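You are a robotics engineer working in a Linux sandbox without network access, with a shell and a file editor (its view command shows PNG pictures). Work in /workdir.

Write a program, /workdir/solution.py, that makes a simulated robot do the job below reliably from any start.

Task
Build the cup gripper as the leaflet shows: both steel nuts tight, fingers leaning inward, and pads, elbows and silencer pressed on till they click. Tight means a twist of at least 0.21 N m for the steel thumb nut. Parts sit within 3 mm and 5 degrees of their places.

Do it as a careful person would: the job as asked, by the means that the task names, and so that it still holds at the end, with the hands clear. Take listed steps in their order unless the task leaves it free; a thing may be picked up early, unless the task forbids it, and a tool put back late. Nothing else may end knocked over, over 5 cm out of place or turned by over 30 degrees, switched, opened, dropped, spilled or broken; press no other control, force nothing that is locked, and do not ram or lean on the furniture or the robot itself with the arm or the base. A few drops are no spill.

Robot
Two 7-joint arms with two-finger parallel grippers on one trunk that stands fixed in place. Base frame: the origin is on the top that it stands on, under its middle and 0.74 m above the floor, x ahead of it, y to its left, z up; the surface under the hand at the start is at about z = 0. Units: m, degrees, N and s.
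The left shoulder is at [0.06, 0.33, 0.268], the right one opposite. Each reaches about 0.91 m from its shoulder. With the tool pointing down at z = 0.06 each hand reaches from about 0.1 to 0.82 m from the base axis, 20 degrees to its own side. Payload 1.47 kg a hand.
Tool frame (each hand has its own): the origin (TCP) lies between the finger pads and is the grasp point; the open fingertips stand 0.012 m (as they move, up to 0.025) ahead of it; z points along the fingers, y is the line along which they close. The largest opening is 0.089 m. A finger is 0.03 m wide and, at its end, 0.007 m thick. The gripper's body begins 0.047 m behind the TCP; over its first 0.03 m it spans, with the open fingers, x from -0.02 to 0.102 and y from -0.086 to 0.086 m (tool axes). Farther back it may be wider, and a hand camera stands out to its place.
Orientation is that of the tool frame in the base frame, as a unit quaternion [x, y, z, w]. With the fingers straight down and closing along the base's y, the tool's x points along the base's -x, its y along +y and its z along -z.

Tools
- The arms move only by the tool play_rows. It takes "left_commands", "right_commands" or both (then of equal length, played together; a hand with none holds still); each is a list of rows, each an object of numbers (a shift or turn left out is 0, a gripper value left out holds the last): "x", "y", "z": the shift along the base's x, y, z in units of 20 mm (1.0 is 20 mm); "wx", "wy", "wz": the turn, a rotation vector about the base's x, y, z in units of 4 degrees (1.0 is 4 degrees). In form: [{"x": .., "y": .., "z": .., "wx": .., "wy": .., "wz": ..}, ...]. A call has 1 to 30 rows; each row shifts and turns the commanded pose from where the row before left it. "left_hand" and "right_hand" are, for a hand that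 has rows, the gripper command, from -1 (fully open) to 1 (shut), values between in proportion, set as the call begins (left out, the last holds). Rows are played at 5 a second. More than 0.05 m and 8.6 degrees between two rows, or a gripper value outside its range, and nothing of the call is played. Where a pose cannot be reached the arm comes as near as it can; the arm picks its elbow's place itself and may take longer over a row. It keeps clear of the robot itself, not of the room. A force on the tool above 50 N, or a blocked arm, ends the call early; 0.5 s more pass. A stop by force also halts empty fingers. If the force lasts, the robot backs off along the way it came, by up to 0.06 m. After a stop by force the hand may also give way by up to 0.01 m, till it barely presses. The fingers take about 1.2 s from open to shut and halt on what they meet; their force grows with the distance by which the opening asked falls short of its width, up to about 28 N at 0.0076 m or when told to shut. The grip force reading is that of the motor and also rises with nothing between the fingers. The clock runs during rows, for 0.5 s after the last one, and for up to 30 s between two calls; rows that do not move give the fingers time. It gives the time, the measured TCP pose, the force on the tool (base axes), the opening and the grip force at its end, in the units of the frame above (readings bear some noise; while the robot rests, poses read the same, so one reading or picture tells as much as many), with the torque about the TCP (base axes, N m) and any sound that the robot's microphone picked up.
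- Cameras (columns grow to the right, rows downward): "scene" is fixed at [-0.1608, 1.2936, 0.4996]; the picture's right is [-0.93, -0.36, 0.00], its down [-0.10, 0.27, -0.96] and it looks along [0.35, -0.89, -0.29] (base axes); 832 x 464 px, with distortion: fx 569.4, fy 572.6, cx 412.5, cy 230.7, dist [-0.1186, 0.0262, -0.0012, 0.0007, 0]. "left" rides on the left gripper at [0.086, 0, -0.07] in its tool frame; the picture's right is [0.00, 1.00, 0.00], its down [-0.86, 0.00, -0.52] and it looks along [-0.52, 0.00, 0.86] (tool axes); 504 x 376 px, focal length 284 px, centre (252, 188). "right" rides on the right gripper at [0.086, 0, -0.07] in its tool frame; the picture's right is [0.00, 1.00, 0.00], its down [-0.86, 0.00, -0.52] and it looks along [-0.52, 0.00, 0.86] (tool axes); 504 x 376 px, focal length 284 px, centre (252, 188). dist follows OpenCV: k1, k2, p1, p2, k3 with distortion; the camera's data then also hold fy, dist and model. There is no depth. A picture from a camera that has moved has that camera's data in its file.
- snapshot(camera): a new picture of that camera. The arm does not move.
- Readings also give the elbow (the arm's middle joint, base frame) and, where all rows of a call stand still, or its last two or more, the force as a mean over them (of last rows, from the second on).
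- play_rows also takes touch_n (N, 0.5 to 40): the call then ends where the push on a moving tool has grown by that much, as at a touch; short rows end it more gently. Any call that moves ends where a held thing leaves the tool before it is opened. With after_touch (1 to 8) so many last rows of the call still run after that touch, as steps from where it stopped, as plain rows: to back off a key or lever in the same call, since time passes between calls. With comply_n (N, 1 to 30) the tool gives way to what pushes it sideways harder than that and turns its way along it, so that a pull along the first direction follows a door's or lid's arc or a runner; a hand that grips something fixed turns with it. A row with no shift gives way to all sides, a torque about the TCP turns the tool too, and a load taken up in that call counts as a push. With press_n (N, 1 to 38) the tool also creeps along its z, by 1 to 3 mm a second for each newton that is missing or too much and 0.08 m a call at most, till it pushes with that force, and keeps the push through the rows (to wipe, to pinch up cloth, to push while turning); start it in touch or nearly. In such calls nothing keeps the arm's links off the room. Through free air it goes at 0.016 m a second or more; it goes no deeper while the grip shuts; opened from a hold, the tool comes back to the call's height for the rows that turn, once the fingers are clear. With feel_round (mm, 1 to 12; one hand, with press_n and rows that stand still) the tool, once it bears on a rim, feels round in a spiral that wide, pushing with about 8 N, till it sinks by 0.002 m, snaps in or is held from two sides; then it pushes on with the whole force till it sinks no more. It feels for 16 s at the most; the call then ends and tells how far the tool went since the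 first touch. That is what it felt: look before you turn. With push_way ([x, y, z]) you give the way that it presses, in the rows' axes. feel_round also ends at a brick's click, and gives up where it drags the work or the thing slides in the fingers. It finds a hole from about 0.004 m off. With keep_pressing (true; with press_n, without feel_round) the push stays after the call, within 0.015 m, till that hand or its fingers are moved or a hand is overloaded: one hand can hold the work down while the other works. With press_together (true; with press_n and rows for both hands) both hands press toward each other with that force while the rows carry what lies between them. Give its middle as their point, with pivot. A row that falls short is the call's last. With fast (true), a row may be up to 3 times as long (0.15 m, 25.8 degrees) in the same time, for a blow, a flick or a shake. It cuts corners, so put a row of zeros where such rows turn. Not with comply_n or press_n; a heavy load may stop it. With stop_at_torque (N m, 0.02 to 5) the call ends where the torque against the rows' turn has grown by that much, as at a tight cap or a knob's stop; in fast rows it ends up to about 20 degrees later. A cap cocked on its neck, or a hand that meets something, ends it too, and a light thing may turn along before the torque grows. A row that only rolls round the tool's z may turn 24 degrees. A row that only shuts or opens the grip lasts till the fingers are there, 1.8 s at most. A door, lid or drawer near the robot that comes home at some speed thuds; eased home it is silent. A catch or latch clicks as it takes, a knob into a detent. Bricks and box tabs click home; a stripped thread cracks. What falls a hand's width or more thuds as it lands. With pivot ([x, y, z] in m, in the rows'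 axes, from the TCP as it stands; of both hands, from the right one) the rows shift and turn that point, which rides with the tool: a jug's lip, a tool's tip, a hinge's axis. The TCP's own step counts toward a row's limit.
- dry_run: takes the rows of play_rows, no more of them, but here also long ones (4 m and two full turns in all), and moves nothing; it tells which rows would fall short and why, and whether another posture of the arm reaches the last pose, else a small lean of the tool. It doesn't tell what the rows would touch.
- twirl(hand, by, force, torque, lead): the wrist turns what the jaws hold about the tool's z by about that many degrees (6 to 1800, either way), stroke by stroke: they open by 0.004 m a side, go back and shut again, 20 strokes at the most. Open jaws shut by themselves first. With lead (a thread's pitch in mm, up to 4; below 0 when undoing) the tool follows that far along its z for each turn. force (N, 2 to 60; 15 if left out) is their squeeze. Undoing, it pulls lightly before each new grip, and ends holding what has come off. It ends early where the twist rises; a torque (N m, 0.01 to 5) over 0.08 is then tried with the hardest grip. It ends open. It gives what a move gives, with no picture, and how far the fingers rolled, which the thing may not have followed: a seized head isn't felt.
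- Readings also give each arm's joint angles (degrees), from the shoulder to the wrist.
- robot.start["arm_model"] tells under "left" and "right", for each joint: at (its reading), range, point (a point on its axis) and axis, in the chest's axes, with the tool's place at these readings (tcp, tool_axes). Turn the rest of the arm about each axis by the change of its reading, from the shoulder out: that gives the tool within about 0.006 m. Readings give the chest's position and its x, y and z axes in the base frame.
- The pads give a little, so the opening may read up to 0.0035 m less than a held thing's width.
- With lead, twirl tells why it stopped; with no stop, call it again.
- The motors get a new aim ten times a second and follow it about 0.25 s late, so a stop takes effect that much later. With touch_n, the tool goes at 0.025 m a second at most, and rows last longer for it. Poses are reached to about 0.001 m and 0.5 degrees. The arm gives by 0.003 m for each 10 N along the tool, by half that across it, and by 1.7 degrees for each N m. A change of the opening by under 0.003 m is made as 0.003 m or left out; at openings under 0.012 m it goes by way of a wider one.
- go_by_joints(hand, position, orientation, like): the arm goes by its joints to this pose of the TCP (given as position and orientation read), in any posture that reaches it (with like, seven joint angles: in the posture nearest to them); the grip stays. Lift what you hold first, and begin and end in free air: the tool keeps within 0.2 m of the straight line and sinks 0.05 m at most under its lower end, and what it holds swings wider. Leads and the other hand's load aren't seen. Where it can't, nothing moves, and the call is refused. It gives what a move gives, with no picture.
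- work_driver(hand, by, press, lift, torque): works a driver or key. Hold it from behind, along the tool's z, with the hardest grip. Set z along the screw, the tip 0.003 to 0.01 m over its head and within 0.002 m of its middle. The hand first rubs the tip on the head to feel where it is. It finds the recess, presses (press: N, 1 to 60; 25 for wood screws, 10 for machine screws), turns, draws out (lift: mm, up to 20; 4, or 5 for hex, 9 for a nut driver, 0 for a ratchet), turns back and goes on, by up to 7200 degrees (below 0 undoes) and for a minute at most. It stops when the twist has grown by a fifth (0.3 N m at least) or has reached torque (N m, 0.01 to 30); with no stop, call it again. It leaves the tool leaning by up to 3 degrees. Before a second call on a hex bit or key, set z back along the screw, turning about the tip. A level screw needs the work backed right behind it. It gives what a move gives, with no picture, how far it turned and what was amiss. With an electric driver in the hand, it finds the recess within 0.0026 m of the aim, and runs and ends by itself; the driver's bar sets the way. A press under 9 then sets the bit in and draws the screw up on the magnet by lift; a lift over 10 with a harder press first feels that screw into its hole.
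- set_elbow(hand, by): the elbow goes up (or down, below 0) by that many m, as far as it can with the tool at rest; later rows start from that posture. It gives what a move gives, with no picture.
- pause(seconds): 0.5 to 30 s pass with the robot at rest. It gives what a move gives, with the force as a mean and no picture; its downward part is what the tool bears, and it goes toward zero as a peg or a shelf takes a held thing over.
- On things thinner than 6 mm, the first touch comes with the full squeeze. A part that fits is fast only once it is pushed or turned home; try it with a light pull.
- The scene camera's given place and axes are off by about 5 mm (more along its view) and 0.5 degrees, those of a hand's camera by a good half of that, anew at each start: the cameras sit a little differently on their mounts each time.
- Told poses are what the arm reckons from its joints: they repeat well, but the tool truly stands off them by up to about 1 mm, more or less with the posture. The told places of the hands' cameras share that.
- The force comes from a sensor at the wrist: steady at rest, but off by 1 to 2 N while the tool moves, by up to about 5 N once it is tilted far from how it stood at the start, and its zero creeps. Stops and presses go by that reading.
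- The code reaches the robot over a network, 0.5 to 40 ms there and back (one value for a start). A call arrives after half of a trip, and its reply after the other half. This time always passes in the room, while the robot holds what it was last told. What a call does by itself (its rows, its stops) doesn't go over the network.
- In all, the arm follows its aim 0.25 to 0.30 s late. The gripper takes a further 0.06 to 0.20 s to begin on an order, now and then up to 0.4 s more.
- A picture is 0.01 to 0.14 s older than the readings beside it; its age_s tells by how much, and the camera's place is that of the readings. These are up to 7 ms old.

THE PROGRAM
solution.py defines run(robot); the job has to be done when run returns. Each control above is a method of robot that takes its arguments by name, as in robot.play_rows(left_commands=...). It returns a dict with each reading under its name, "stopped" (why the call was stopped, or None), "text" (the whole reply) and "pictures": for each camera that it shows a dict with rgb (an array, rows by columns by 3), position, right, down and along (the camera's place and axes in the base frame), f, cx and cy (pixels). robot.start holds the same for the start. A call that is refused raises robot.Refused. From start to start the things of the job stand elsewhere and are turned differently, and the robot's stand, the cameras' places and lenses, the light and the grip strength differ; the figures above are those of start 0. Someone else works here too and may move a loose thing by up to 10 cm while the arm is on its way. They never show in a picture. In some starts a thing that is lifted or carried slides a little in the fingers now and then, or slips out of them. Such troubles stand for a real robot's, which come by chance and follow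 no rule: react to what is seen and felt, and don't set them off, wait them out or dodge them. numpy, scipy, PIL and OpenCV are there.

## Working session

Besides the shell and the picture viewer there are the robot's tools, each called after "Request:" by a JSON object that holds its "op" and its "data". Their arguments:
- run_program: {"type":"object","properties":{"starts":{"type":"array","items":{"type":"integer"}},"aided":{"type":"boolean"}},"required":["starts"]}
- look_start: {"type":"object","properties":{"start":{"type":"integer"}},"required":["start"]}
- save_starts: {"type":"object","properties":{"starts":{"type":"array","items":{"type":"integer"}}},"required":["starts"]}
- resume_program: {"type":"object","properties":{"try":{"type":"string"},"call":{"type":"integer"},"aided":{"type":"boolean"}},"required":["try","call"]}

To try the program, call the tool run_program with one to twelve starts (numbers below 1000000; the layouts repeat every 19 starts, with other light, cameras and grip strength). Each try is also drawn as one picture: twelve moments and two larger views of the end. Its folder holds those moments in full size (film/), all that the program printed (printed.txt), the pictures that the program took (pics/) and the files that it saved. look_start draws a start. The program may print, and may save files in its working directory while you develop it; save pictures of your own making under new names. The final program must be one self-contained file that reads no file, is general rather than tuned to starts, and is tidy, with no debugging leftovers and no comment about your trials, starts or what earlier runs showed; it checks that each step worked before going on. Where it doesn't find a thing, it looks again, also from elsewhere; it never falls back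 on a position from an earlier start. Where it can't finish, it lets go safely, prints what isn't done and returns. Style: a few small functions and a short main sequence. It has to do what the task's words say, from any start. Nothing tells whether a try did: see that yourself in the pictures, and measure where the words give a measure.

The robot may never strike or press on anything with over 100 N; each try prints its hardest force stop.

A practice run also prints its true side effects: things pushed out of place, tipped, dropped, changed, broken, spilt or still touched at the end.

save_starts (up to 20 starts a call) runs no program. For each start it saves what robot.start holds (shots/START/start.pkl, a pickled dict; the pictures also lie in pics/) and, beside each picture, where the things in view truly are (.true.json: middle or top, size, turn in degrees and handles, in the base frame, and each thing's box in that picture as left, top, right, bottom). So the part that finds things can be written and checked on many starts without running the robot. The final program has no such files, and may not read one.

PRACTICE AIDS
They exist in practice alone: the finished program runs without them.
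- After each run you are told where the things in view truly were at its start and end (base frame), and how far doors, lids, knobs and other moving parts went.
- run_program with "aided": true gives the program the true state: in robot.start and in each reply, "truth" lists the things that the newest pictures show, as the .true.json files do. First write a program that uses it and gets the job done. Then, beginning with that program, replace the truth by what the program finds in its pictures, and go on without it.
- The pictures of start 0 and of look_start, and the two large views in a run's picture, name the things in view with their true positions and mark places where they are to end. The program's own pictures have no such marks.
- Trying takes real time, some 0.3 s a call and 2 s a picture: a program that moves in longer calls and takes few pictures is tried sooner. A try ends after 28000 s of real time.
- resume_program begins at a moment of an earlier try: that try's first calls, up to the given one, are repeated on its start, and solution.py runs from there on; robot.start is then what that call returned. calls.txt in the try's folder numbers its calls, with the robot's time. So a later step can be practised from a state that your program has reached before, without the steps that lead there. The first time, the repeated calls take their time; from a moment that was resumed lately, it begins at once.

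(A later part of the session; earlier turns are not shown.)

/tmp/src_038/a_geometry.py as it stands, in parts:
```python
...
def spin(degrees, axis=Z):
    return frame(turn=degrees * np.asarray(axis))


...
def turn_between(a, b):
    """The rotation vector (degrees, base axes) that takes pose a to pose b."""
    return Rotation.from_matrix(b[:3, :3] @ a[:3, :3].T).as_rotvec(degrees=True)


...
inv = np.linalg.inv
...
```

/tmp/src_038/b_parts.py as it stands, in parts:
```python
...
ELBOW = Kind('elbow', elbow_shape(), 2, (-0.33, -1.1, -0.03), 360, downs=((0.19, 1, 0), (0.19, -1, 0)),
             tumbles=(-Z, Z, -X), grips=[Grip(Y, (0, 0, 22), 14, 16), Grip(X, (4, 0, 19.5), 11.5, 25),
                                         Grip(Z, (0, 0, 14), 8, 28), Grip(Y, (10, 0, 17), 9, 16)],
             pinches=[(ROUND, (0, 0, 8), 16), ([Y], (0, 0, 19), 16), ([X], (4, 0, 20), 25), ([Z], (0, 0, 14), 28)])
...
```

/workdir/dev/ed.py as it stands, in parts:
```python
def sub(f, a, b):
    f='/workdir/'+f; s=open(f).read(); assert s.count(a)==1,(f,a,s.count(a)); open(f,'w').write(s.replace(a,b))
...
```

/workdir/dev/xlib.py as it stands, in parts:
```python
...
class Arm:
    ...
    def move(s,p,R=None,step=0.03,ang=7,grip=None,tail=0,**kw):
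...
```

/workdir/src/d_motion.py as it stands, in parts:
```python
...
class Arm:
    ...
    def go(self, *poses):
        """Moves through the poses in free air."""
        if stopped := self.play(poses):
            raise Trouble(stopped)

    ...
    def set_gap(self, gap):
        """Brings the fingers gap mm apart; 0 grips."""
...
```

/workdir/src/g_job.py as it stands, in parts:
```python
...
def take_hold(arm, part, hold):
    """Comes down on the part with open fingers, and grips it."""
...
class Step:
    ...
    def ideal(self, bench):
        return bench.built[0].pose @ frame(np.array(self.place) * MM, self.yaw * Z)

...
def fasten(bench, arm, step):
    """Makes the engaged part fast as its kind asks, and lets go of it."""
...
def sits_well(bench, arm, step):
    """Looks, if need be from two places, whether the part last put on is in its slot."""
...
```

```bash
cd /workdir && cat src/e_bench.py src/f_plan.py
```

```text
# ---------------------------------------------------------------- keeping track of the bench

LOOKOUTS = [(0.40, -50, 0), (0.40, -18, 0), (0.40, 14, 0), (0.42, 44, 0), (0.42, 72, 0),
            (0.36, 70, 140), (0.34, 38, 140), (0.34, 5, 140), (0.34, -30, 140)]     # radius, azimuth, twist
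LOOKALIKES = [PISTON], [PAD], [ELBOW], [JAW, NUT, SILENCER, FINGER]
MOUNT_PLAY = (0.3, 0.3, 0.3, 0.4, 0.4, 0.4)
IN_SEAT = (1, 1, 0.7, 0.2, 0.2, 1)
IN_FINGERS = (0.1, 0.1, 1, 0.1, 0.1, 0.1)


def levelled(pose, z=0.0):
    return frame((*pose[:2, 3], z), heading(pose[:3, 0]) * Z)


def cloud_of(gap, part=None, held=None):
    """Points on the hand and on what it holds, in the tool frame."""
    hand = hand_shape(gap).cloud
    return hand if part is None else np.r_[hand, apply(held, part.kind.shape.cloud)]


def fringe(things):
    """Heights to allow for to both sides of the job's parts, where others' things may stand unseen."""
    sides = [thing.middle[1] for thing in things if thing.kind is not LEAFLET]
    return np.float32(0.1) * ((CELLS[..., 1] < min(sides) - 0.065) | (CELLS[..., 1] > max(sides) + 0.065))


class Bench:
    """The two arms, and what is known of the things before them."""

    def __init__(self, robot):
        self.robot, self.arms = robot, [Arm(robot, 'left'), Arm(robot, 'right')]
        self.stand, self.things = Thing(STAND, np.eye(4)), []
        self.built = []        # the housing and the parts that sit on it, in order
        self.clutter = self.fringe = np.zeros(CELLS.shape[:2], 'float32')
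        self.surveys, self.wall = 0, np.inf

    def loose(self, kind):
        return [part for part in of_kind(self.things, kind) if part not in self.built]

    def ground(self, without=None, stand=False):
        things = [thing for thing in self.things + [self.stand] * stand if thing is not without]
        return Ground(things, self.clutter, self.fringe, self.wall)

    def travel(self, arm, goal):
        cloud, arm.goal = cloud_of(round(arm.opening / MM), arm.load, arm.held), goal
        arm.go(*self.ground(arm.load).route(arm, arm.pose, goal, cloud))

    def park(self, arm):
        if arm.askew or not close(arm.pose, arm.home):
            with suppress(Trouble):
                self.travel(arm, arm.home)
            arm.go_home_by_joints()

    def look_round(self, arm):
        """Pictures from above all round the arm; each survey takes them from other places."""
        offset, views = (0, -14, -7)[self.surveys % 3], []
        arm.set_gap(FULL_GAP)
        for radius, azimuth, twist in LOOKOUTS:
            lookout = arm.unpolar((radius + offset / 400, (azimuth + offset) * arm.inward, 0.31, twist * arm.inward, 0, 0))
            arm.go(*arm.sweep([arm.pose, lookout @ spin(15, Y)]))
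            views.append(arm.look())
        arm.go(*arm.sweep([arm.pose, arm.home]))
        return views

    def survey(self, step):
        """Looks over the whole bench, and finds the things that are not where they were known."""
        for arm in self.arms:
            self.park(arm)
        rounds = [self.look_round(arm) for arm in self.arms]
        if not self.surveys:
            for views in rounds:
                aim_at_fingers(views)
        plan, known = Plan(rounds[0] + rounds[1]), [self.stand]
        self.surveys += 1
        if self.built:
            self.find_anew(plan, known, step)
        else:
            self.find_all(plan, known)
        self.things = known[1:]
        self.clutter, self.wall = plan.clutter(known), discover_wall(plan.views, known)

    def find_all(self, plan, known):
        """Finds the things as they are laid out."""
        for kinds in [HOUSING], [COVER]:
            discover(kinds, plan, known)
        refine({**dict.fromkeys(known[1:], ON_BENCH), **dict.fromkeys(self.arms, MOUNT_PLAY)}, plan.views)
        known += discover_leaflets(plan.views)
        for kinds in LOOKALIKES:
            discover(kinds, plan, known)
        self.built = of_kind(known, HOUSING)
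        if self.built:
            self.fringe = fringe(known[1:])

    def find_anew(self, plan, known, step):
        """Checks the known things, and finds those that have fallen or been moved; one may be in the step's slot."""
        self.track_housing(best_views(plan.views, self.built[0].middle), 0.12)
        for thing in self.things:
            fixed = thing in self.built or thing.kind is LEAFLET
            if fixed or not thing.stray and self.confirm(thing, best_views(plan.views, thing.middle)):
                known.append(thing)
        for kind in itertools.chain([COVER], *LOOKALIKES):
            for _ in range(kind.count - len(of_kind(known, kind))):
                known += recover(kind, plan, known, self.fringe, [step.slot(self)] if kind is step.kind else [])

    def confirm(self, part, views):
        """Corrects a loose part's pose by the views; False if they do not show it there."""
        if not views:
            return False
        before = part.middle
        refine({part: ON_BENCH}, views, others=self.things)
        if not part.stray:
            rival = search(part.kind, part.kind.downs + part.kind.tumbles, part.middle, part.kind.shape.radius, views)
            worth = [support(fit, views) * fit.score ** 0.5 for fit in (rival, part)]
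            if worth[0] > worth[1] * (1 if close(rival.pose, part.pose) else 1.2):
                part.pose, part.score = rival.pose, rival.score
        return credit(part, views, shade=1) > 0.17 and np.linalg.norm(part.middle - before) < 0.015

    def put_housing(self, pose):
        """Gives the housing a new pose; what sits on it goes along."""
        motion = pose @ inv(self.built[0].pose)
        for part in self.built:
            part.pose = motion @ part.pose

    def fit_housing(self, start, guide, views):
        """Moves the housing from start till the guide, itself or a part on it, fits the views; returns the score."""
        self.put_housing(start)
        before = guide.pose
        refine({guide: ON_BENCH}, views, (5, 4, 3, 2, 2, 1.5), self.things)
        motion, guide.pose = guide.pose @ inv(before), before
        self.put_housing(motion @ start)
        return guide.score

    def track_housing(self, views, span=0.012):
        """Corrects the housing's pose by the views. Where it fits poorly it may have been shifted by up to span,
        or the cover hides most of it."""
        known, fits = levelled(self.built[0].pose), []
        if self.fit_housing(known, self.built[0], views) > 0.4:
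            return
        starts, guides = (known, self.seek_housing(known, views, span)), self.built[:1] + of_kind(self.built, COVER)
        for start, guide in itertools.product(starts, guides):
            if self.fit_housing(start, guide, views) > 0.25:
                fits.append((sum(support(part, views, self.things) for part in self.built), self.built[0].pose))
        self.put_housing(max(fits, key=lambda fit: fit[0])[1] if fits else known)
        if not fits:
            raise Trouble('the housing is not where it was')

    def seek_housing(self, known, views, span):
        """The pose within span at which the housing and what sits on it fit the views best."""
        step, tries = max(span / 24, 1.5 * MM), []
        shifts = lattice(span, span, 0, step=step)
        for yaw in np.arange(-span, span, step) * 500:
            self.put_housing(known @ spin(yaw))
            matches = sum(view.match(part, shifts, step, self.things) for part in self.built for view in views)
            tries.append((matches.max(), shifted(known @ spin(yaw), shifts[matches.argmax()])))
        return max(tries, key=lambda fit: fit[0])[1]

    def track_load(self, arm, view):
        """Corrects the pose of the part in the fingers: it may have slid down, and an elbow may have turned."""
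        part, slides = arm.load, np.outer(np.arange(-12, 4, 0.5) * MM, Z)
        part.pose = arm.pose @ arm.held
        matches = view.match(part, slides, MM, self.things) - abs(slides[:, 2]) / 2
        part.pose = shifted(part.pose, slides[matches.argmax()])
        refine({part: IN_FINGERS}, [view], (3, 2, 1.5, 1.5), self.things)
        if part.kind is ELBOW:
            aim_outlet(part, view)
        arm.held = inv(arm.pose) @ part.pose


# ---------------------------------------------------------------- choosing how to carry a part

EASY = 7                   # a direct move that costs less is taken without looking for a better way


@dataclass(eq=False)
class Hold:
    """A way to take a part."""
    tool: np.ndarray       # the tool's pose in the part's frame as the fingers shut
    held: np.ndarray       # the part's pose in the tool frame once they have
    width: float           # of the part, in mm
    gap: int               # how wide the fingers open for it
    skew: float            # how far the fingers stand askew to the part
    cost: float
    rough: bool = False    # whether it leaves the part's pose in doubt


@dataclass(eq=False)
class Move:
    arm: Arm
    hold: Hold
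    target: np.ndarray     # where the part is to go
    cost: float


def upright(pose):
    return pose[2, 2] > 0.95


def tool_at(point, across, pitch, grip):
    """The tool's pose with a point between its pads, as deep as the bench and the part allow.
    It leans by pitch about the line of closing; above 0 the camera is raised."""
    sin, cos = np.sin(np.radians(pitch)), np.cos(np.radians(pitch))
    share = min(grip.depth, point[2] / MM - 1.5) / (15 * abs(sin) + grip.depth * cos)
    on_pad = (np.sign(-pitch) * 15 * (1 - share) * MM, 0, fingertip(grip.width * MM) - grip.depth * share * MM)
    return frame(point, (across - 90) * Z) @ DOWN @ spin(pitch, Y) @ frame(-np.array(on_pad))


def fouls(kind, held, widths, ways=(-Z,), margin=0.0):
    """Whether fingertips just outside these widths would meet the part as they come from these ways of the tool frame."""
    tips = np.array([(x, y, fingertip(widths[0] * MM) / MM)
                     for x in range(-15, 16, 5) for width in widths for y in both(width / 2 + 1.5)]) * MM
    back = inv(held)
    return any(kind.shape.entry(apply(back, tips), apply(back, tips + 0.04 * way), margin).min() < 1 for way in ways)


def grazes(kind, held, gap, ways=(-Z,)):
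    """Whether the open fingers would all but touch the part on their way in."""
    return fouls(kind, held, (gap - 3, gap + 12), ways, 1.5 * MM)


def holds(kind, pose, grips, pitches, skews=(0,)):
    """The ways to take a part with fingers that close along a level line."""
    twins = kind.alike(pose)
    turns = [(0, 0)] if len(twins) > 2 else list(itertools.product((0, 180), skews))
    for twin, (rank, grip) in itertools.product(twins, enumerate(grips)):
        across, point = twin[:3, :3] @ grip.across, apply(twin, np.array(grip.point) * MM)
        if abs(across[2]) < 0.22 and point[2] > 0.005:
            for pitch, (flip, skew) in itertools.product(pitches, turns):
                square, tool = (tool_at(point, heading(across) + flip + turn, pitch, grip) for turn in (0, skew))
                gap, cost = grip.width + 14 + abs(skew) // 2, rank + abs(pitch) / 40 + abs(skew) / 6 + (skew / 26) ** 6
                blocked = skew and grazes(kind, inv(tool) @ twin, gap, (-Z, tool[2, :3]))
                if not blocked and not fouls(kind, inv(square) @ twin, [grip.width]):
                    yield Hold(inv(pose) @ tool, inv(square) @ twin, grip.width, gap, skew, cost)


def pinchings(kind, pose):
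    """The frames of a part's pinches, for fingers that close level or along the pinch: with width, skew and cost."""
    for rank, (lines, point, width) in enumerate(kind.pinches):
        for across in np.array(lines) @ pose[:3, :3].T:
            slope = np.degrees(np.arcsin(np.clip(across[2], -1, 1)))
            level = frame(apply(pose, np.array(point) * MM), heading(across) * Z)
            if abs(slope) < (8 if lines is ROUND else 35):
                yield level, width, abs(slope), rank / 2 + abs(slope) / 6
            if 15 < abs(slope) < 55 and lines is not ROUND:
                yield level @ spin(-slope, Y), width, 0, rank / 2 + abs(slope) / 10


def rough_holds(kind, pose):
    """The ways to take a part however it lies: at any of its pinches, and with any spot of the pads."""
    ways = itertools.product((-90, 90), (0, 10, -10, 20, -20, 35), (0, 6, -6, 11, -11), (9, 4, 2), (16, 8))
    for (pinch, width, skew, cost), (flip, pitch, along, depth, spare) in itertools.product(pinchings(kind, pose), ways):
        tool = pinch @ spin(flip) @ DOWN @ spin(pitch, Y) @ frame((along * MM, 0, depth * MM - fingertip(width * MM)))
        held, gap = inv(tool) @ pose, round(width + spare + skew / 3)
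        clears_palm = apply(held, kind.shape.corners)[:, 2].min() > -0.04
        if clears_palm and not shortfall(tool, width) and not grazes(kind, held, gap):
            cost += TIGHT + abs(pitch) / 20 + abs(along) / 5 + 8 / depth + 24 / spare
            yield Hold(inv(pose) @ tool, held, width, gap, skew, cost, rough=True)


def shortfall(tool, gap):
    """By how much the hand would have to be higher to stay clear of the bench."""
    return max(0, 1.5 * MM - apply(tool, hand_shape(gap).corners)[:, 2].min())


class Planner:
    """Finds the next move that brings a part to its slot, if need be by way of a free spot on the bench."""

    def __init__(self, bench, part, slot):
        self.bench, self.part, self.kind, self.slot = bench, part, part.kind, slot
        self.ground, self.efforts, self.takeable = bench.ground(part, stand=True), {}, {}
        self.floor = bench.ground(stand=True) if part.stray else self.ground     # a stray part may hide something

    def effort(self, arm, tool, gap):
        key = arm, (tool.round(3) + 0.0).tobytes(), gap
        if key not in self.efforts:
            strain = arm.strain(tool) + sum(3 + 3 * close(pose, tool) for pose in arm.shunned if apart(pose, tool) < 0.03)
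            self.efforts[key] = strain + self.ground.crowding(arm, tool, gap) if strain < np.inf else strain
        return self.efforts[key]

    def picks(self, pose, holds):
        for hold, arm in itertools.product(holds, self.bench.arms):
            cost = hold.cost + self.effort(arm, pose @ hold.tool, hold.gap)
            if cost < np.inf:
                yield Move(arm, hold, pose, cost)

    def moves(self, picks, targets):
        """The ways to go on from the picks to the targets, which come with their costs; the best first.
        Where the fingers would meet the bench first, the part may be let go from just above it."""
        found = []
        for pick, (target, cost) in itertools.product(picks, targets):
            tool, gap = target @ inv(pick.hold.held), round(pick.hold.width + 12)
            if (fall := shortfall(tool, gap)) < (20 if pick.hold.rough else 6) * MM:
                cost += pick.cost + 3 * max(fall / MM - 1.2, 0) + self.effort(pick.arm, above(tool, fall), gap)
                found += [Move(pick.arm, pick.hold, target, cost)] * bool(cost < np.inf)
        return sorted(found, key=lambda move: move.cost)

    def direct(self, pose=None):
        """The moves to the slot, from this pose if one is given; only a kind's best grip is true enough for that."""
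        pose = self.part.pose if pose is None else pose
        picks = self.picks(pose, holds(self.kind, pose, self.kind.grips[:1], (0,))) if upright(pose) else []
        return self.moves(picks, [(twin, 0) for twin in self.kind.alike(self.slot)])

    @cached_property
    def spots(self):
        """Some places near the part that have room all round, with their costs."""
        room = cv2.distanceTransform((self.floor.tops == 0).astype('uint8'), cv2.DIST_L2, 5) * CELL
        worth = np.minimum(room, 0.1) - 0.08 * np.linalg.norm(CELLS - self.part.middle, axis=2)
        reach = np.min([np.linalg.norm(CELLS - arm.base, axis=2) for arm in self.bench.arms], axis=0)
        worth[(room < min(self.kind.shape.radius, 0.045) + 0.015) | (abs(reach - 0.38) > 0.14) | (CELLS[..., 0] < 0.14)] = -1
        found = []
        while len(found) < 6 and worth.max() > -1:
            best = np.unravel_index(worth.argmax(), worth.shape)
            found.append((CELLS[best], 2 - 20 * worth[best]))
            worth[np.linalg.norm(CELLS - CELLS[best], axis=2) < 0.11] = -1
        return found

    def placings(self, rest):
        """A pose at rest turned every way on the free spots, where it fits, with the spots' costs."""
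        for (spot, cost), yaw in itertools.product(self.spots, range(0, 360, 30)):
            pose = frame(spot, yaw * Z) @ rest
            if self.floor.dip(pose, self.kind.shape.cloud, 1) < MM:
                yield pose, cost

    def rests(self, down):
        """Poses on the free spots, each with what it would cost to go on: to the slot, or from lying to standing."""
        found = []
        for pose, cost in self.placings(self.kind.rest(down)):
            if upright(pose):
                onward = self.direct(pose)
            else:
                onward = self.moves(self.picks(pose, holds(self.kind, pose, self.kind.grips, (55, -35))), self.rightings(down))
            if onward:
                found.append((pose, cost + onward[0].cost))
        return found

    @cached_property
    def stands(self):
        return self.rests(-Z)

    def rightings(self, down):
        """The stands; for a part that lies head down also those that a quarter turn reaches, to settle from."""
        down, rest = unit(np.array(down, float)), self.kind.rest
        if not 0.1 < down[2] < 0.95:
            return self.stands
        lean = inv(rest(-Z)) @ rest(down[2] * down - Z)
        return self.stands + [(pose @ lean, cost + 3) for pose, cost in self.stands]

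    def staged(self):
        """The moves that stand the part on a free spot, or lay it there so that it can be stood up next."""
        pose, down, stops = self.part.pose, -self.part.pose[2, :3], self.part.stops
        targets = [(target, cost + 3) for target, cost in self.rightings(down)]
        if not upright(pose):
            targets += [(target, cost + 7 + 6 * len(stops)) for target, cost in self.rests(-X if down[2] > 0.95 else down)
                        if not any(close(target, stop) for stop in stops)]
        skews = (0,) if self.kind is COVER else (0, 12, -12, 24, -24, 36, -36)     # a small part swivels in the fingers
        return self.moves(self.picks(pose, holds(self.kind, pose, self.kind.grips, (0, 20, -20, 35, -35, 55), skews)), targets)

    def rough(self):
        """The moves that just bring the part to a free spot, where it may settle as it will."""
        pose = self.part.pose
        picks = sorted(self.picks(pose, rough_holds(self.kind, pose)), key=lambda pick: pick.cost)[:60]
        foot = np.r_[self.part.middle[:2], apply(pose, self.kind.shape.corners)[:, 2].min()]
        return self.moves(picks, self.placings(shifted(pose, -foot)))

    def works(self, move):
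        """Whether the robot itself finds the move within reach."""
        arm, hold = move.arm, move.hold
        if self.takeable.get((arm, hold), 3) == 0:
            return False
        self.bench.park(next(other for other in self.bench.arms if other is not arm))
        ground, pick, place = self.bench.ground(self.part), self.part.pose @ hold.tool, move.target @ inv(hold.held)
        there = ground.route(arm, arm.pose, above(pick), cloud_of(hold.gap)) + [pick] * 3
        back = ground.route(arm, above(pick), arm.home, cloud_of(hold.gap))
        if (arm, hold) not in self.takeable and not arm.reaches(there + back):
            self.takeable[arm, hold] = 0
            return False
        self.takeable[arm, hold] = self.takeable.get((arm, hold), 3) - 1
        onward = ground.route(arm, above(pick), above(place), cloud_of(hold.gap, self.part, hold.held))
        return arm.reaches(there + onward + [place] * 3)


def above(pose, height=0.045):
    return shifted(pose, height * Z)


def choose_move(bench, parts, slot):
    """The part to take next and its move. A stop on the way has to be worth it, and a rough hold is the last
    resort. A stray part goes first, as it may be in the way, and by way of a stop, as its pose is not sure."""
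    for arm in bench.arms:
        if arm.askew:
            bench.park(arm)
    strays, options = [part for part in parts if part.stray], []
    planners = [Planner(bench, part, slot) for part in strays or parts]
    ways = (Planner.direct, EASY), (Planner.staged, TIGHT), (Planner.rough, np.inf)
    for way, dearest in ways[1:] if strays else ways:
        options += [(planner, move) for planner in planners for move in way(planner)]
        for planner, move in sorted(options, key=lambda option: option[1].cost):
            if move.cost < dearest and planner.works(move):
                return planner.part, move
    raise Trouble(f'no arm can carry the {parts[0].kind.name}')
```

```bash
cd /workdir && ls -d runs/040_* && for d in runs/040_*; do echo == $d; grep -n -i -B3 -A25 "elbow" $d/log.txt | grep -v "survey" | cut -c1-200 | tail -45; done | head -120; cat build.sh; sed -n 1,200p dev/debug.py
```

```text
runs/040_start133
== runs/040_start133
#!/bin/sh
# ./build.sh dev [extra] -> with instrumentation
cd /workdir; cat src/*.py > solution.py; [ "$1" = dev ] && cat dev/debug.py >> solution.py; [ -n "$2" ] && cat dev/$2.py >> solution.py; python -m py_compile solution.py; wc -l solution.py


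# ---- development instrumentation (never part of the final program)
import pickle as _pk, time as _time, traceback as _tb
_LOG = open('log.txt', 'w', buffering=1); _ST = dict(n=0, robot=None, bench=None, pending=None, t=0, dry=0, truth=None)
np.set_printoptions(precision=1, suppress=True, linewidth=200)
def _log(*a): print(f"[{_ST['t']:6.1f} c{_ST.get('calls',0)}]", *a, file=_LOG)
def _draw(v, things):
    k = 2; a = cv2.resize(v.rgb[:, :, ::-1], None, fx=k, fy=k, interpolation=cv2.INTER_CUBIC); a = (255 * a.clip(0, 1) ** 0.7).astype('uint8')
    for t in things:
        if t.kind in (LEAFLET, STAND): continue
        for p in v.outline(t, things)[1]:
            if abs(p).max() < 2000: cv2.circle(a, tuple(int(q) for q in ((p + 0.5) * k - 0.5) * 16), 10, (0, 0, 255), -1, cv2.LINE_AA, 4)
    return a
def _flush():
    if _ST['pending']:
        n, v, raw = _ST['pending']; _ST['pending'] = None; b = _ST['bench']
        if v.tool[2, 3] < 0.29: cv2.imwrite(f'v{n:03d}.jpg', _draw(v, b.things), [1, 88])
        raw.update(things=[(t.kind.name, t.pose, t.score) for t in b.things], built=[b.things.index(t) for t in b.built if t in b.things], mount=v.arm.mount, held_after=v.arm.held)
        _pk.dump(raw, open(f'v{n:03d}.pkl', 'wb'))
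class _Spy:
    def __init__(s, r): s._r = r; s.start = r.start; s.Refused = r.Refused
    def __getattr__(s, name):
        def call(**kw):
            if name != 'dry_run': _flush()
            else: _ST['dry'] += 1
            rep = getattr(s._r, name)(**kw); _ST['t'] = rep.get('time_s', _ST['t']); _ST['calls'] = _ST.get('calls', 0) + 1
            if name == 'snapshot': _ST['pic'] = rep['pictures'][kw['camera']]; _ST['truth'] = rep.get('truth')
            for sd in 'left', 'right':
                if sd + '_elbow' in rep and name != 'dry_run' and (sd + '_commands' in kw or kw.get('hand') == sd):
                    if rep[sd + '_elbow'][2] < 0.42 and rep[sd + '_joint angles'][1] < -30 and rep['time_s'] > _ST.get('el', 0) + 5: _ST['el'] = rep['time_s']; _log('    ELBOW', name, sd, rep[sd + '_elbow'], rep[sd + '_joint angles'])
            opts = {k: v for k, v in kw.items() if not k.endswith(('commands', '_hand'))}
            extra = [l for l in rep['text'].split('\n') if not l.startswith(('time_s', 'left_', 'right_', 'chest', 'head pan', 'left joints', 'right joints', 'truth', 'hardest press', 'stops so far'))]
            if name not in ('dry_run', 'snapshot', 'go_by_joints') and (set(opts) - {'touch_n'} or rep['stopped'] or extra):
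                side = kw.get('hand') or ('left' if 'left_commands' in kw else 'right')
                _log('   ', name, opts if name != 'twirl' else '', 'pos', np.array(rep[side + '_position']) * 1000, 'F', rep[side + '_wrist_force'], *(['M', rep[side + '_moment']] if name == 'twirl' else []), 'open', rep[side + '_opening'], '|', ' / '.join(extra)[:420])
            return rep
        return call
_look = Arm.look
def _look2(arm):
    v = _look(arm); _ST['n'] += 1
    _ST['pending'] = (_ST['n'], v, dict(side=arm.side, pic=_ST['pic'], tool=v.tool, opening=arm.opening, truth=_ST['truth'], held=arm.held if arm.load else None, load=arm.load and arm.load.kind.name))
    return v
Arm.look = _look2
def _wrap(owner, name, before=None, after=None):
    get, put = (owner.get, owner.__setitem__) if isinstance(owner, dict) else (lambda n: getattr(owner, n), lambda n, f: setattr(owner, n, f))
    f = get(name)
    if f is None: return
    def g(*a, **k):
        memo = before(*a, **k) if before else None
        try: out = f(*a, **k)
        except Trouble as e: _log('TROUBLE in', name, e); raise
        after and after(memo, out, *a, **k); return out
    put(name, g)
def _d(a, b): return f'{(b[:3,3]-a[:3,3])*1000} {turn_between(a,b)}'
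G = globals()
_wrap(Bench, '__init__', after=lambda m, o, b, r: _ST.update(bench=b))
_wrap(Bench, 'survey', after=lambda m, o, b, s: _log('survey', f'wall {b.wall:.3f}', ' '.join(f'{t.kind.name[:4]}({t.middle[0]*1000:.0f},{t.middle[1]*1000:.0f} {t.score:.2f}{" STRAY" * t.stray})' for t in b.things if t not in b.built[1:])))
_wrap(Bench, 'confirm', lambda b, p, v, **k: p.pose, lambda m, o, b, p, v, **k: len(v) <= 2 and _log(f"  v{_ST['n']} confirm", p.kind.name, o, f'{p.score:.2f}', _d(m, p.pose)))
_wrap(Bench, 'track_housing', lambda b, *a: b.built[0].pose, lambda m, o, b, *a: _log(f"  v{_ST['n']} housing {b.built[0].score:.2f}", _d(m, b.built[0].pose), f'z {b.built[0].pose[2,3]*1000:.1f}'))
_wrap(G, 'is_on', after=lambda m, o, b, a, s: _log('  is_on', o, (a.pose @ a.held - s.slot(b))[:3, 3] * 1000))
_wrap(G, 'let_go', lambda a: a.load and _log('  release', (a.pose @ a.held - a.load.pose)[:3, 3] * 1000, np.array(a.reply[a.side + '_joint angles']).round().astype(int), 'elbow'))
_wrap(Bench, 'seek_housing', after=lambda *a: _log('  SEEK housing'))
_wrap(Bench, 'track_load', lambda b, a, v: a.held, lambda m, o, b, a, v: _log(f"  v{_ST['n']} load {a.load.score:.2f}", _d(m, a.held)))
_wrap(G, 'choose_move', lambda *a: (_time.process_time(), _ST['dry']), lambda m, o, *a: _log('move', o[0].kind.name, o[0].middle * 1000, o[1].arm.side, 'FINAL' if apart(o[1].target, a[2]) < MM else ('ROUGH' if o[1].hold.rough else 'stage') + f' {o[1].target[:3,3]*1000} up={upright(o[1].target)}', f'w{o[1].hold.width} pitch {np.degrees(np.arcsin((o[0].pose @ o[1].hold.tool)[2, 0])):.0f} skew {o[1].hold.skew:.0f} cost {o[1].cost:.1f}', 'pick', o[1].arm.polar(o[0].pose @ o[1].hold.tool) * [1000, 1, 1000, 1, 1, 1], 'place', o[1].arm.polar(o[1].target @ inv(o[1].hold.held)) * [1000, 1, 1000, 1, 1, 1],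 f"{_time.process_time()-m[0]:.0f}s {_ST['dry']-m[1]} dry"))
_wrap(G, 'pick_up', after=lambda m, o, b, p, mv: _log('  picked', o, f'opening {mv.arm.opening*1000:.1f}', np.array(mv.arm.reply[mv.arm.side + '_joint angles']).round().astype(int), 'elbow'))
_wrap(G, 'aim', after=lambda m, o, b, a, s: _log('  seat', o[:3, 3] * 1000, f'parent {b.built[s.parent].score:.2f}'))
_wrap(G, 'install', lambda b, s: _log('=====', s.name), lambda m, o, b, s: _log('  done', o, s.name, *([f'{b.built[-1].score:.2f}', (b.built[-1].pose - s.ideal(b))[:3, 3] * 1000, f'yaw {(turn_between(s.ideal(b), b.built[-1].pose)[2] + 90) % 180 - 90:.1f}' if s.kind.sweep else ''] if b.built else [])))
for _n in ('engage', 'set_down', 'clear_hands'): _wrap(G, _n)
_run = run
def run(robot):
    try: _run(_Spy(robot))
    except Exception: _log(_tb.format_exc()); print(_tb.format_exc()[-150:])
    _flush()grep: runs/040_start133/log.txt: No such file or directory
```

```bash
cd /workdir && ls runs/040_start133 | head; cut -c1-260 runs/040_start133/printed.txt | head -40; tail -30 runs/040_start133/solution.py | cut -c1-220; diff /tmp/src_038/g_job.py src/g_job.py
```

```text
calls.txt
film
film.png
pics
printed.txt
solution.py
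start [255.1 230.5  82.1] 2.5 0.0281 [0.4, 0.7, 0.6] [-0.1, 0.08, -0.01] None []
[('guide cover', [0.306, 0.184, 0.042], 90.0), ('air elbow', [0.253, 0.233, 0.03], -97.0), ('air elbow', [0.253, 0.137, 0.03], -90.0)]
down [255.3 231.   41.5] 2.5 0.0281 [0.3, 0.4, 1.3] [-0.13, 0.07, -0.02] stopped in row 3 (right hand): the force on the tool changed by as much as was asked; the commanded pose now lies on the row's line, as far along as the tool got []
grip [254.8 232.9  42.3] 2.6 0.0157 [1.0, 4.6, 0.7] [-0.05, 0.07, 0.02] None []
turn [254.9 232.9  42.3] 3.9 0.0157 [1.5, 5.5, 0.5] [-0.09, 0.1, -0.12] None []
turn [255.  232.4  42.3] 5.4 0.0157 [0.9, 4.1, 0.7] [-0.05, 0.09, -0.01] None ['heard: pop']
turn [255.1 232.4  42.3] 7.0 0.0157 [0.8, 3.3, 1.2] [-0.04, 0.04, -0.02] None []
turn [255.  232.3  42.2] 8.6 0.0157 [1.2, 3.6, 1.4] [-0.06, 0.04, 0.0] None []
turn [255.2 232.4  42.2] 10.1 0.0157 [0.3, 3.4, 2.4] [-0.07, 0.06, -0.02] None []
turn [255.2 232.3  42.2] 11.7 0.0157 [0.0, 3.2, 2.7] [-0.07, 0.07, -0.01] None []
turn [255.1 232.2  42.2] 13.0 0.0157 [0.8, 4.4, 1.9] [-0.06, 0.04, -0.01] None []
[('guide cover', [0.306, 0.184, 0.042], 90.0), ('air elbow', [0.253, 0.232, 0.03], -88.0), ('air elbow', [0.253, 0.137, 0.03], -90.0)]
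up [255.5 230.9  86.5] 13.0 0.0281 [0.3, 0.7, 0.5] [-0.1, 0.05, -0.02] None []
[('guide cover', [0.306, 0.184, 0.042], 90.0), ('air elbow', [0.253, 0.232, 0.03], -88.0), ('air elbow', [0.253, 0.137, 0.03], -90.0)]
        return next((cost for layer, cost in enumerate((0, 1, 3, TIGHT)) if self.dip(tool, cloud, layer) < -0.3 * MM), np.inf)

    def route(self, arm, start, goal, cloud):
        """Poses from start to goal that pass between the robot and the wall, and 2.5 cm over all that is on the way."""
        porches = [shifted(pose, max(0, 0.26 - pose[0, 3]) * X) for pose in (start, goal)]
        near = np.linalg.norm(start[:3, 3] - goal[:3, 3]) < 0.06 and np.linalg.norm(turn_between(start, goal)) < 30
        poses = arm.sweep([start, goal] if near else [start, *porches, goal])
        clouds = [np.r_[cloud, arm.wrist(pose)] for pose in poses]
        poses = [shifted(pose, -self.overreach(pose, points) * X) for pose, points in zip(poses, clouds)]
        levels = maximum_filter1d([pose[2, 3] + self.dip(pose, points) + 0.025 for pose, points in zip(poses, clouds)], 5)
        levels = np.maximum(levels, [pose[2, 3] for pose in poses])
        levels = np.minimum(np.maximum.accumulate(levels), np.maximum.accumulate(levels[::-1])[::-1])
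        return [shifted(pose, (level - pose[2, 3]) * Z) for pose, level in zip(poses, levels)] + [goal]


def run(robot):
    arm = Arm.__new__(Arm); arm.robot, arm.side, arm.reply, arm.clicked = robot, 'right', robot.start, False
    def show(tag):
        r = arm.reply; print(tag, np.round(arm.pose[:3, 3] * 1000, 1), round(heading(arm.pose[:3, 0]), 1), r['right_opening'], r['right_wrist_force'], r['right_moment'], r['stopped'], re.findall('heard.*', r['text']))
    def truth():
        t = robot.snapshot(camera='right').get('truth') or []
        print([(x['name'], x['centre'], x['yaw']) for x in t if 'elbow' in x['name'] or 'cover' in x['name']])
    arm.play([], still=2); show('start'); truth()
    top = arm.pose
    arm.sink(np.zeros(3), top[:3, 3] - 0.043 * Z, (0.02, 0.008, 0)); show('down')
    arm.set_gap(0); show('grip')
    for k in range(7):
        arm.play([moved(arm.pose, np.r_[0, 0, 0, 0, 0, 1.5], arm.pose[:3, 3])], still=2); show('turn')
    truth()
    arm.set_gap(28); arm.go(shifted(arm.pose, 0.045 * Z)); show('up'); truth()
5,15c5,6
< def pick_up(bench, part, move):
<     """Takes the part after a close look; False if it does not lie as the move was planned for."""
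<     arm, hold, planned = move.arm, move.hold, part.pose
<     arm.set_gap(hold.gap)
<     bench.travel(arm, above(part.pose @ hold.tool))
<     if not bench.confirm(part, [arm.look()]):
<         bench.things.remove(part)
<         raise Trouble(f'the {part.kind.name} is not where it was')
<     part.pose = min(part.kind.alike(part.pose), key=lambda twin: np.linalg.norm(turn_between(planned, twin)))
<     if np.linalg.norm(part.pose[:3, 3] - planned[:3, 3]) > 0.005 or np.linalg.norm(turn_between(planned, part.pose)) > 9:
<         return False
---
> def take_hold(arm, part, hold):
>     """Comes down on the part with open fingers, and grips it."""
26a18,31
> 
> 
> def pick_up(bench, part, move):
>     """Takes the part after a close look; False if it does not lie as the move was planned for."""
>     arm, planned = move.arm, part.pose
>     arm.set_gap(move.hold.gap)
>     bench.travel(arm, above(part.pose @ move.hold.tool))
>     if not bench.confirm(part, [arm.look()]):
>         bench.things.remove(part)
>         raise Trouble(f'the {part.kind.name} is not where it was')
>     part.pose = min(part.kind.alike(part.pose), key=lambda twin: np.linalg.norm(turn_between(planned, twin)))
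>     if np.linalg.norm(part.pose[:3, 3] - planned[:3, 3]) > 0.005 or np.linalg.norm(turn_between(planned, part.pose)) > 9:
>         return False
>     take_hold(arm, part, move.hold)
126c131
<     turn, arm.clicked = inv(step.slot(bench)) @ target, False
---
>     turn, arm.fast = inv(step.slot(bench)) @ target, False
154c159
<         if not arm.clicked:
---
>         if not arm.fast:
156d160
<     return arm.clicked
161c165,166
<     if not press(arm, (9, 12, 15, 17, 19)):
---
>     press(arm, (9, 12, 15, 17, 19))
>     if not arm.fast:
169,176d173
<     return arm.clicked
< 
< 
< def fasten(bench, arm, step):
<     """Makes the engaged part fast; False if it did not tighten or click."""
<     if step.kind is NUT:
<         return screw_tight(bench, arm, step)
<     return step.kind not in PUSH_FITS or click_home(arm)
181c178
<     if arm.load and (step.kind is JAW or step.parent):
---
>     if step.kind is JAW or step.parent:
183a181,189
>     let_go(arm)
> 
> 
> def fasten(bench, arm, step):
>     """Makes the engaged part fast as its kind asks, and lets go of it."""
>     if step.kind in PUSH_FITS:
>         click_home(arm)
>     else:
>         arm.fast = step.kind is not NUT or screw_tight(bench, arm, step)
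185c191
<         let_go(arm)
---
>         release(bench, arm, step)
199a206,207
>         if part.kind is ELBOW:
>             aim_outlet(part, view)
204a213,231
> def make_sure(bench, step, move):
>     """Whether the part last put on is as it should be. One that is not fast is fastened anew,
>     and an elbow that sits askew is twisted loose and true for that."""
>     arm, part = move.arm, bench.built[-1]
>     for tries_left in (2, 1, 0):
>         if not sits_well(bench, arm, step):
>             return False
>         twist = turn_between(step.ideal(bench), part.pose)[2] if part.kind is ELBOW else 0
>         if arm.fast and abs(twist) < (3.5 if tries_left else 5):
>             return True
>         if tries_left:
>             arm.set_gap(move.hold.gap)
>             take_hold(arm, part, move.hold)
>             part.pose = part.pose @ spin(-twist)
>             arm.go(arm.pose @ arm.held @ spin(-twist) @ inv(arm.held))
>             fasten(bench, arm, step)
>     return False
> 
> 
238c265
<     placed = fast = False
---
>     placed = False
251,253c278,279
<                 fast = fasten(bench, move.arm, step)
<                 release(bench, move.arm, step)
<             return fast and sits_well(bench, move.arm, step)
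---
>                 fasten(bench, move.arm, step)
>             return make_sure(bench, step, move)
```

```bash
cd /workdir && head -30 src/a_geometry.py && python - <<'EOF'
exec(open('/workdir/dev/ed.py').read())
sub('src/g_job.py', '''    for tries_left in (2, 1, 0):
        if not sits_well(bench, arm, step):
            return False
        twist = turn_between(step.ideal(bench), part.pose)[2] if part.kind is ELBOW else 0
        if arm.fast and abs(twist) < (3.5 if tries_left else 5):
            return True
        if tries_left:
            arm.set_gap(move.hold.gap)
            take_hold(arm, part, move.hold)
            part.pose = part.pose @ spin(-twist)
            arm.go(arm.pose @ arm.held @ spin(-twist) @ inv(arm.held))
            fasten(bench, arm, step)
    return False
''', '''    while sits_well(bench, arm, step):
        twist = turn_between(step.ideal(bench), part.pose)[2] if part.kind is ELBOW else 0
        if arm.fast and abs(twist) < (3.5 if move.retries else 5):
            return True
        if not move.retries:
            break
        move.retries -= 1
        arm.set_gap(move.hold.width + 12)
        take_hold(arm, part, replace(move.hold, tool=inv(move.hold.held)))
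        part.pose = part.pose @ spin(-twist)
        arm.go(arm.pose @ arm.held @ spin(-twist) @ inv(arm.held))
        fasten(bench, arm, step)
    return False
''')
sub('src/f_plan.py', '''    target: np.ndarray     # where the part is to go
    cost: float
''', '''    target: np.ndarray     # where the part is to go
    cost: float
    retries: int = 2       # how often the part may yet be fastened anew there
''')
EOF
grep -n "import" src/*.py
```

```text
"""Builds the cup gripper with two arms, guided by the hand cameras and the wrist force."""
import itertools
import re
from contextlib import suppress
from copy import copy
from dataclasses import dataclass
from functools import cache, cached_property

import cv2
import numpy as np
from scipy.ndimage import maximum_filter1d
from scipy.spatial import ConvexHull
from scipy.spatial.transform import Rotation

MM = 0.001
X, Y, Z = np.eye(3)


class Trouble(Exception):
    """A step did not work out."""


# ---------------------------------------------------------------- geometry

def unit(v):
    return v / (np.linalg.norm(v, axis=-1, keepdims=True) + 1e-12)


def frame(position=(0, 0, 0), turn=(0, 0, 0)):
    """A 4x4 pose from a position and a rotation vector in degrees."""
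src/a_geometry.py:2:import itertools
src/a_geometry.py:3:import re
src/a_geometry.py:4:from contextlib import suppress
src/a_geometry.py:5:from copy import copy
src/a_geometry.py:6:from dataclasses import dataclass
src/a_geometry.py:7:from functools import cache, cached_property
src/a_geometry.py:9:import cv2
src/a_geometry.py:10:import numpy as np
src/a_geometry.py:11:from scipy.ndimage import maximum_filter1d
src/a_geometry.py:12:from scipy.spatial import ConvexHull
src/a_geometry.py:13:from scipy.spatial.transform import Rotation
```

```bash
cd /workdir && sed -i 's/^from dataclasses import dataclass$/from dataclasses import dataclass, replace/' src/a_geometry.py && grep -n "replace" src/*.py && ./build.sh dev askew && rm -f runs/041_*/v*.pkl
```

```text
src/a_geometry.py:6:from dataclasses import dataclass, replace
src/g_job.py:225:        take_hold(arm, part, replace(move.hold, tool=inv(move.hold.held)))
1834 solution.py
```

Request:
{"op": "run_program", "data": {"starts": [133,135,139,128], "aided": true}}

```text
start 133: the program ran to its end; ended at 1217 s after 511 calls; force stops 0; side effects: none; picture: runs/042_start133/film.png
truly, at the start (base frame, m): wedge piston middle [0.397, 0.438, 0.024], turned -155.0 degrees; sliding jaw middle [0.162, 0.008, 0.021], turned 101.0 degrees; cup finger middle [0.395, -0.035, 0.038], turned 47.0 degrees; sliding jaw middle [0.445, -0.237, 0.021], turned 122.0 degrees; cup finger middle [0.15, 0.24, 0.038], turned 120.0 degrees; guide cover middle [0.391, 0.18, 0.006], turned 91.0 degrees; finger pad middle [0.45, -0.155, 0.013], turned -9.0 degrees; finger pad middle [0.07, -0.155, 0.013], turned 40.0 degrees; steel thumb nut middle [0.286, -0.097, 0.011], turned 131.0 degrees; air elbow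 middle [0.194, 0.233, 0.007], turned 171.0 degrees; steel thumb nut middle [0.354, -0.102, 0.011], turned -20.0 degrees; air elbow middle [0.483, 0.407, 0.007], turned -142.0 degrees; air silencer middle [0.308, 0.433, 0.01], turned -114.0 degrees; cavity half middle [0.437, 0.586, 0.044], turned -90.0 degrees; cavity half middle [0.342, 0.586, 0.044], turned -90.0 degrees; cavity half middle [0.437, 0.662, 0.044], turned 90.0 degrees
truly, at the end (base frame, m): wedge piston middle [0.307, 0.185, 0.03], turned 101.0 degrees; sliding jaw middle [0.307, 0.225, 0.045], turned 90.0 degrees; cup finger middle [0.395, -0.035, 0.038], turned 47.0 degrees; sliding jaw middle [0.307, 0.145, 0.045], turned -90.0 degrees; cup finger middle [0.15, 0.24, 0.038], turned 120.0 degrees; guide cover middle [0.307, 0.184, 0.042], turned 90.0 degrees; finger pad middle [0.45, -0.155, 0.013], turned -9.0 degrees; finger pad middle [0.07, -0.155, 0.013], turned 40.0 degrees; steel thumb nut middle [0.307, 0.285, 0.058], turned 173.0 degrees; air elbow middle [0.194, 0.233, 0.007], turned 171.0 degrees; steel thumb nut middle [0.307, 0.085, 0.058], turned -27.0 degrees; air elbow middle [0.253, 0.137, 0.03], turned -96.0 degrees; air silencer middle [0.257, 0.185, 0.034], turned -35.0 degrees; cavity half middle [0.342, 0.586, 0.044], turned -90.0 degrees; cavity half middle [0.342, 0.662, 0.044], turned 90.0 degrees; cavity half middle [0.437, 0.586, 0.044], turned -90.0 degrees
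left nut: stopped in row 3 (left hand): the held thing left the tool; the commanded pose is now the measured one
Not done: right elbow, left elbow, right finger, left finger, right pad, left pad

start 135: the program ran to its end; ended at 1056 s after 447 calls; force stops 0; side effects: none; picture: runs/042_start135/film.png
truly, at the start (base frame, m): wedge piston middle [0.317, -0.025, 0.024], turned 110.0 degrees; sliding jaw middle [0.319, -0.76, 0.021], turned -14.0 degrees; cup finger middle [0.44, -0.57, 0.038], turned 93.0 degrees; sliding jaw middle [0.103, -0.55, 0.021], turned -139.0 degrees; cup finger middle [0.243, -0.573, 0.038], turned 72.0 degrees; guide cover middle [0.406, -0.255, 0.006], turned -80.0 degrees; finger pad middle [0.138, -0.671, 0.013], turned -157.0 degrees; finger pad middle [0.376, -0.626, 0.013], turned 67.0 degrees; steel thumb nut middle [0.189, -0.289, 0.011], turned -146.0 degrees; steel thumb nut middle [0.13, -0.479, 0.011], turned 18.0 degrees; air elbow middle [0.456, -0.085, 0.007], turned -97.0 degrees; air silencer middle [0.183, -0.132, 0.01], turned 100.0 degrees; cavity half middle [0.342, 0.086, 0.044], turned -90.0 degrees; cavity half middle [0.437, 0.086, 0.044], turned -90.0 degrees; cavity half middle [0.342, 0.162, 0.044], turned 90.0 degrees; cavity half middle [0.437, 0.162, 0.044], turned 90.0 degrees
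truly, at the end (base frame, m): wedge piston middle [0.307, -0.315, 0.03], turned 155.0 degrees; sliding jaw middle [0.307, -0.274, 0.045], turned 90.0 degrees; cup finger middle [0.44, -0.57, 0.038], turned 93.0 degrees; sliding jaw middle [0.307, -0.355, 0.045], turned -90.0 degrees; cup finger middle [0.243, -0.573, 0.038], turned 72.0 degrees; guide cover middle [0.307, -0.316, 0.042], turned -90.0 degrees; finger pad middle [0.138, -0.671, 0.013], turned -157.0 degrees; finger pad middle [0.376, -0.626, 0.013], turned 67.0 degrees; steel thumb nut middle [0.307, -0.215, 0.058], turned 144.0 degrees; steel thumb nut middle [0.307, -0.415, 0.058], turned 83.0 degrees; air elbow middle [0.253, -0.363, 0.03], turned -98.0 degrees; air silencer middle [0.257, -0.315, 0.034], turned 29.0 degrees; core pin middle [0.407, 0.375, 0.072], turned -90.0 degrees; core pin middle [0.407, 0.325, 0.072], turned -90.0 degrees; mould base middle [0.282, 0.35, 0.082], turned -90.0 degrees; gripper leaflet middle [0.59, -0.452, 0.133], turned -92.0 degrees
Not done: right elbow, left elbow, right finger, left finger, right pad, left pad

start 139: the program ran to its end; ended at 1552 s after 734 calls; force stops 0; side effects: none; picture: runs/042_start139/film.png
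truly, at the start (base frame, m): wedge piston middle [0.244, 0.387, 0.024], turned 170.0 degrees; sliding jaw middle [0.177, -0.116, 0.021], turned -91.0 degrees; cup finger middle [0.123, -0.032, 0.038], turned 176.0 degrees; sliding jaw middle [0.234, -0.236, 0.021], turned 4.0 degrees; cup finger middle [0.081, -0.105, 0.038], turned -142.0 degrees; guide cover middle [0.371, 0.083, 0.006], turned 76.0 degrees; finger pad middle [0.426, -0.064, 0.013], turned -24.0 degrees; finger pad middle [0.369, -0.221, 0.013], turned -57.0 degrees; steel thumb nut middle [0.354, -0.118, 0.011], turned -79.0 degrees; air elbow middle [0.296, 0.269, 0.007], turned 151.0 degrees; steel thumb nut middle [0.249, -0.122, 0.011], turned -113.0 degrees; air elbow middle [0.229, 0.23, 0.007], turned -107.0 degrees; air silencer middle [0.091, 0.181, 0.01], turned -85.0 degrees; cavity half middle [0.387, 0.487, 0.044], turned -90.0 degrees; cavity half middle [0.292, 0.487, 0.044], turned -90.0 degrees; gripper leaflet middle [0.57, 0.124, 0.133], turned -87.0 degrees
truly, at the end (base frame, m): wedge piston middle [0.257, 0.085, 0.03], turned 125.0 degrees; sliding jaw middle [0.257, 0.045, 0.045], turned -90.0 degrees; cup finger middle [0.257, 0.128, 0.092], turned 90.0 degrees; sliding jaw middle [0.257, 0.125, 0.045], turned 90.0 degrees; cup finger middle [0.256, 0.042, 0.092], turned -90.0 degrees; guide cover middle [0.257, 0.085, 0.042], turned 90.0 degrees; finger pad middle [0.256, 0.051, 0.125], turned -23.0 degrees; finger pad middle [0.257, 0.119, 0.125], turned -22.0 degrees; steel thumb nut middle [0.257, 0.185, 0.058], turned -70.0 degrees; air elbow middle [0.203, 0.037, 0.03], turned -91.0 degrees; steel thumb nut middle [0.257, -0.015, 0.058], turned -97.0 degrees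; air elbow middle [0.203, 0.133, 0.03], turned -90.0 degrees; air silencer middle [0.207, 0.085, 0.034], turned -90.0 degrees; cavity half middle [0.292, 0.562, 0.044], turned 90.0 degrees; guide bush middle [0.357, 0.675, 0.05], turned -90.0 degrees; core pin middle [0.357, 0.725, 0.072], turned -90.0 degrees
right nut: the nut is not where it was
The gripper is built.

start 128: the program ran to its end; ended at 1510 s after 712 calls; force stops 0; side effects: none; picture: runs/042_start128/film.png
truly, at the start (base frame, m): wedge piston middle [0.184, -0.036, 0.024], turned -117.0 degrees; sliding jaw middle [0.302, 0.037, 0.021], turned -170.0 degrees; cup finger middle [0.464, -0.5, 0.038], turned -46.0 degrees; sliding jaw middle [0.456, -0.159, 0.021], turned 31.0 degrees; cup finger middle [0.326, -0.363, 0.038], turned -53.0 degrees; guide cover middle [0.426, 0.075, 0.006], turned -107.0 degrees; finger pad middle [0.374, -0.165, 0.013], turned -134.0 degrees; finger pad middle [0.465, -0.407, 0.013], turned 166.0 degrees; steel thumb nut middle [0.464, -0.256, 0.011], turned 106.0 degrees; air elbow middle [0.331, 0.096, 0.007], turned -120.0 degrees; steel thumb nut middle [0.182, -0.176, 0.011], turned 37.0 degrees; air elbow middle [0.174, 0.062, 0.007], turned 137.0 degrees; air silencer middle [0.142, 0.173, 0.01], turned 94.0 degrees; gripper leaflet middle [0.621, -0.194, 0.133], turned -91.0 degrees; cavity half middle [0.437, 0.287, 0.044], turned -90.0 degrees; cavity half middle [0.342, 0.287, 0.044], turned -90.0 degrees
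truly, at the end (base frame, m): wedge piston middle [0.307, -0.113, 0.03], turned -100.0 degrees; sliding jaw middle [0.306, -0.072, 0.045], turned 91.0 degrees; cup finger middle [0.307, -0.156, 0.092], turned -91.0 degrees; sliding jaw middle [0.306, -0.153, 0.045], turned -90.0 degrees; cup finger middle [0.306, -0.07, 0.092], turned 91.0 degrees; guide cover middle [0.307, -0.113, 0.042], turned -90.0 degrees; finger pad middle [0.306, -0.078, 0.125], turned -99.0 degrees; finger pad middle [0.307, -0.147, 0.125], turned -118.0 degrees; steel thumb nut middle [0.307, -0.213, 0.058], turned 83.0 degrees; air elbow middle [0.252, -0.065, 0.03], turned -90.0 degrees; steel thumb nut middle [0.306, -0.013, 0.058], turned -15.0 degrees; air elbow middle [0.253, -0.161, 0.03], turned -89.0 degrees; air silencer middle [0.256, -0.113, 0.034], turned -160.0 degrees; core pin middle [0.407, 0.575, 0.072], turned -90.0 degrees; core pin middle [0.407, 0.525, 0.072], turned -90.0 degrees; mould base middle [0.282, 0.55, 0.082], turned -90.0 degrees
silencer: the silencer is not where it was
The gripper is built.
```

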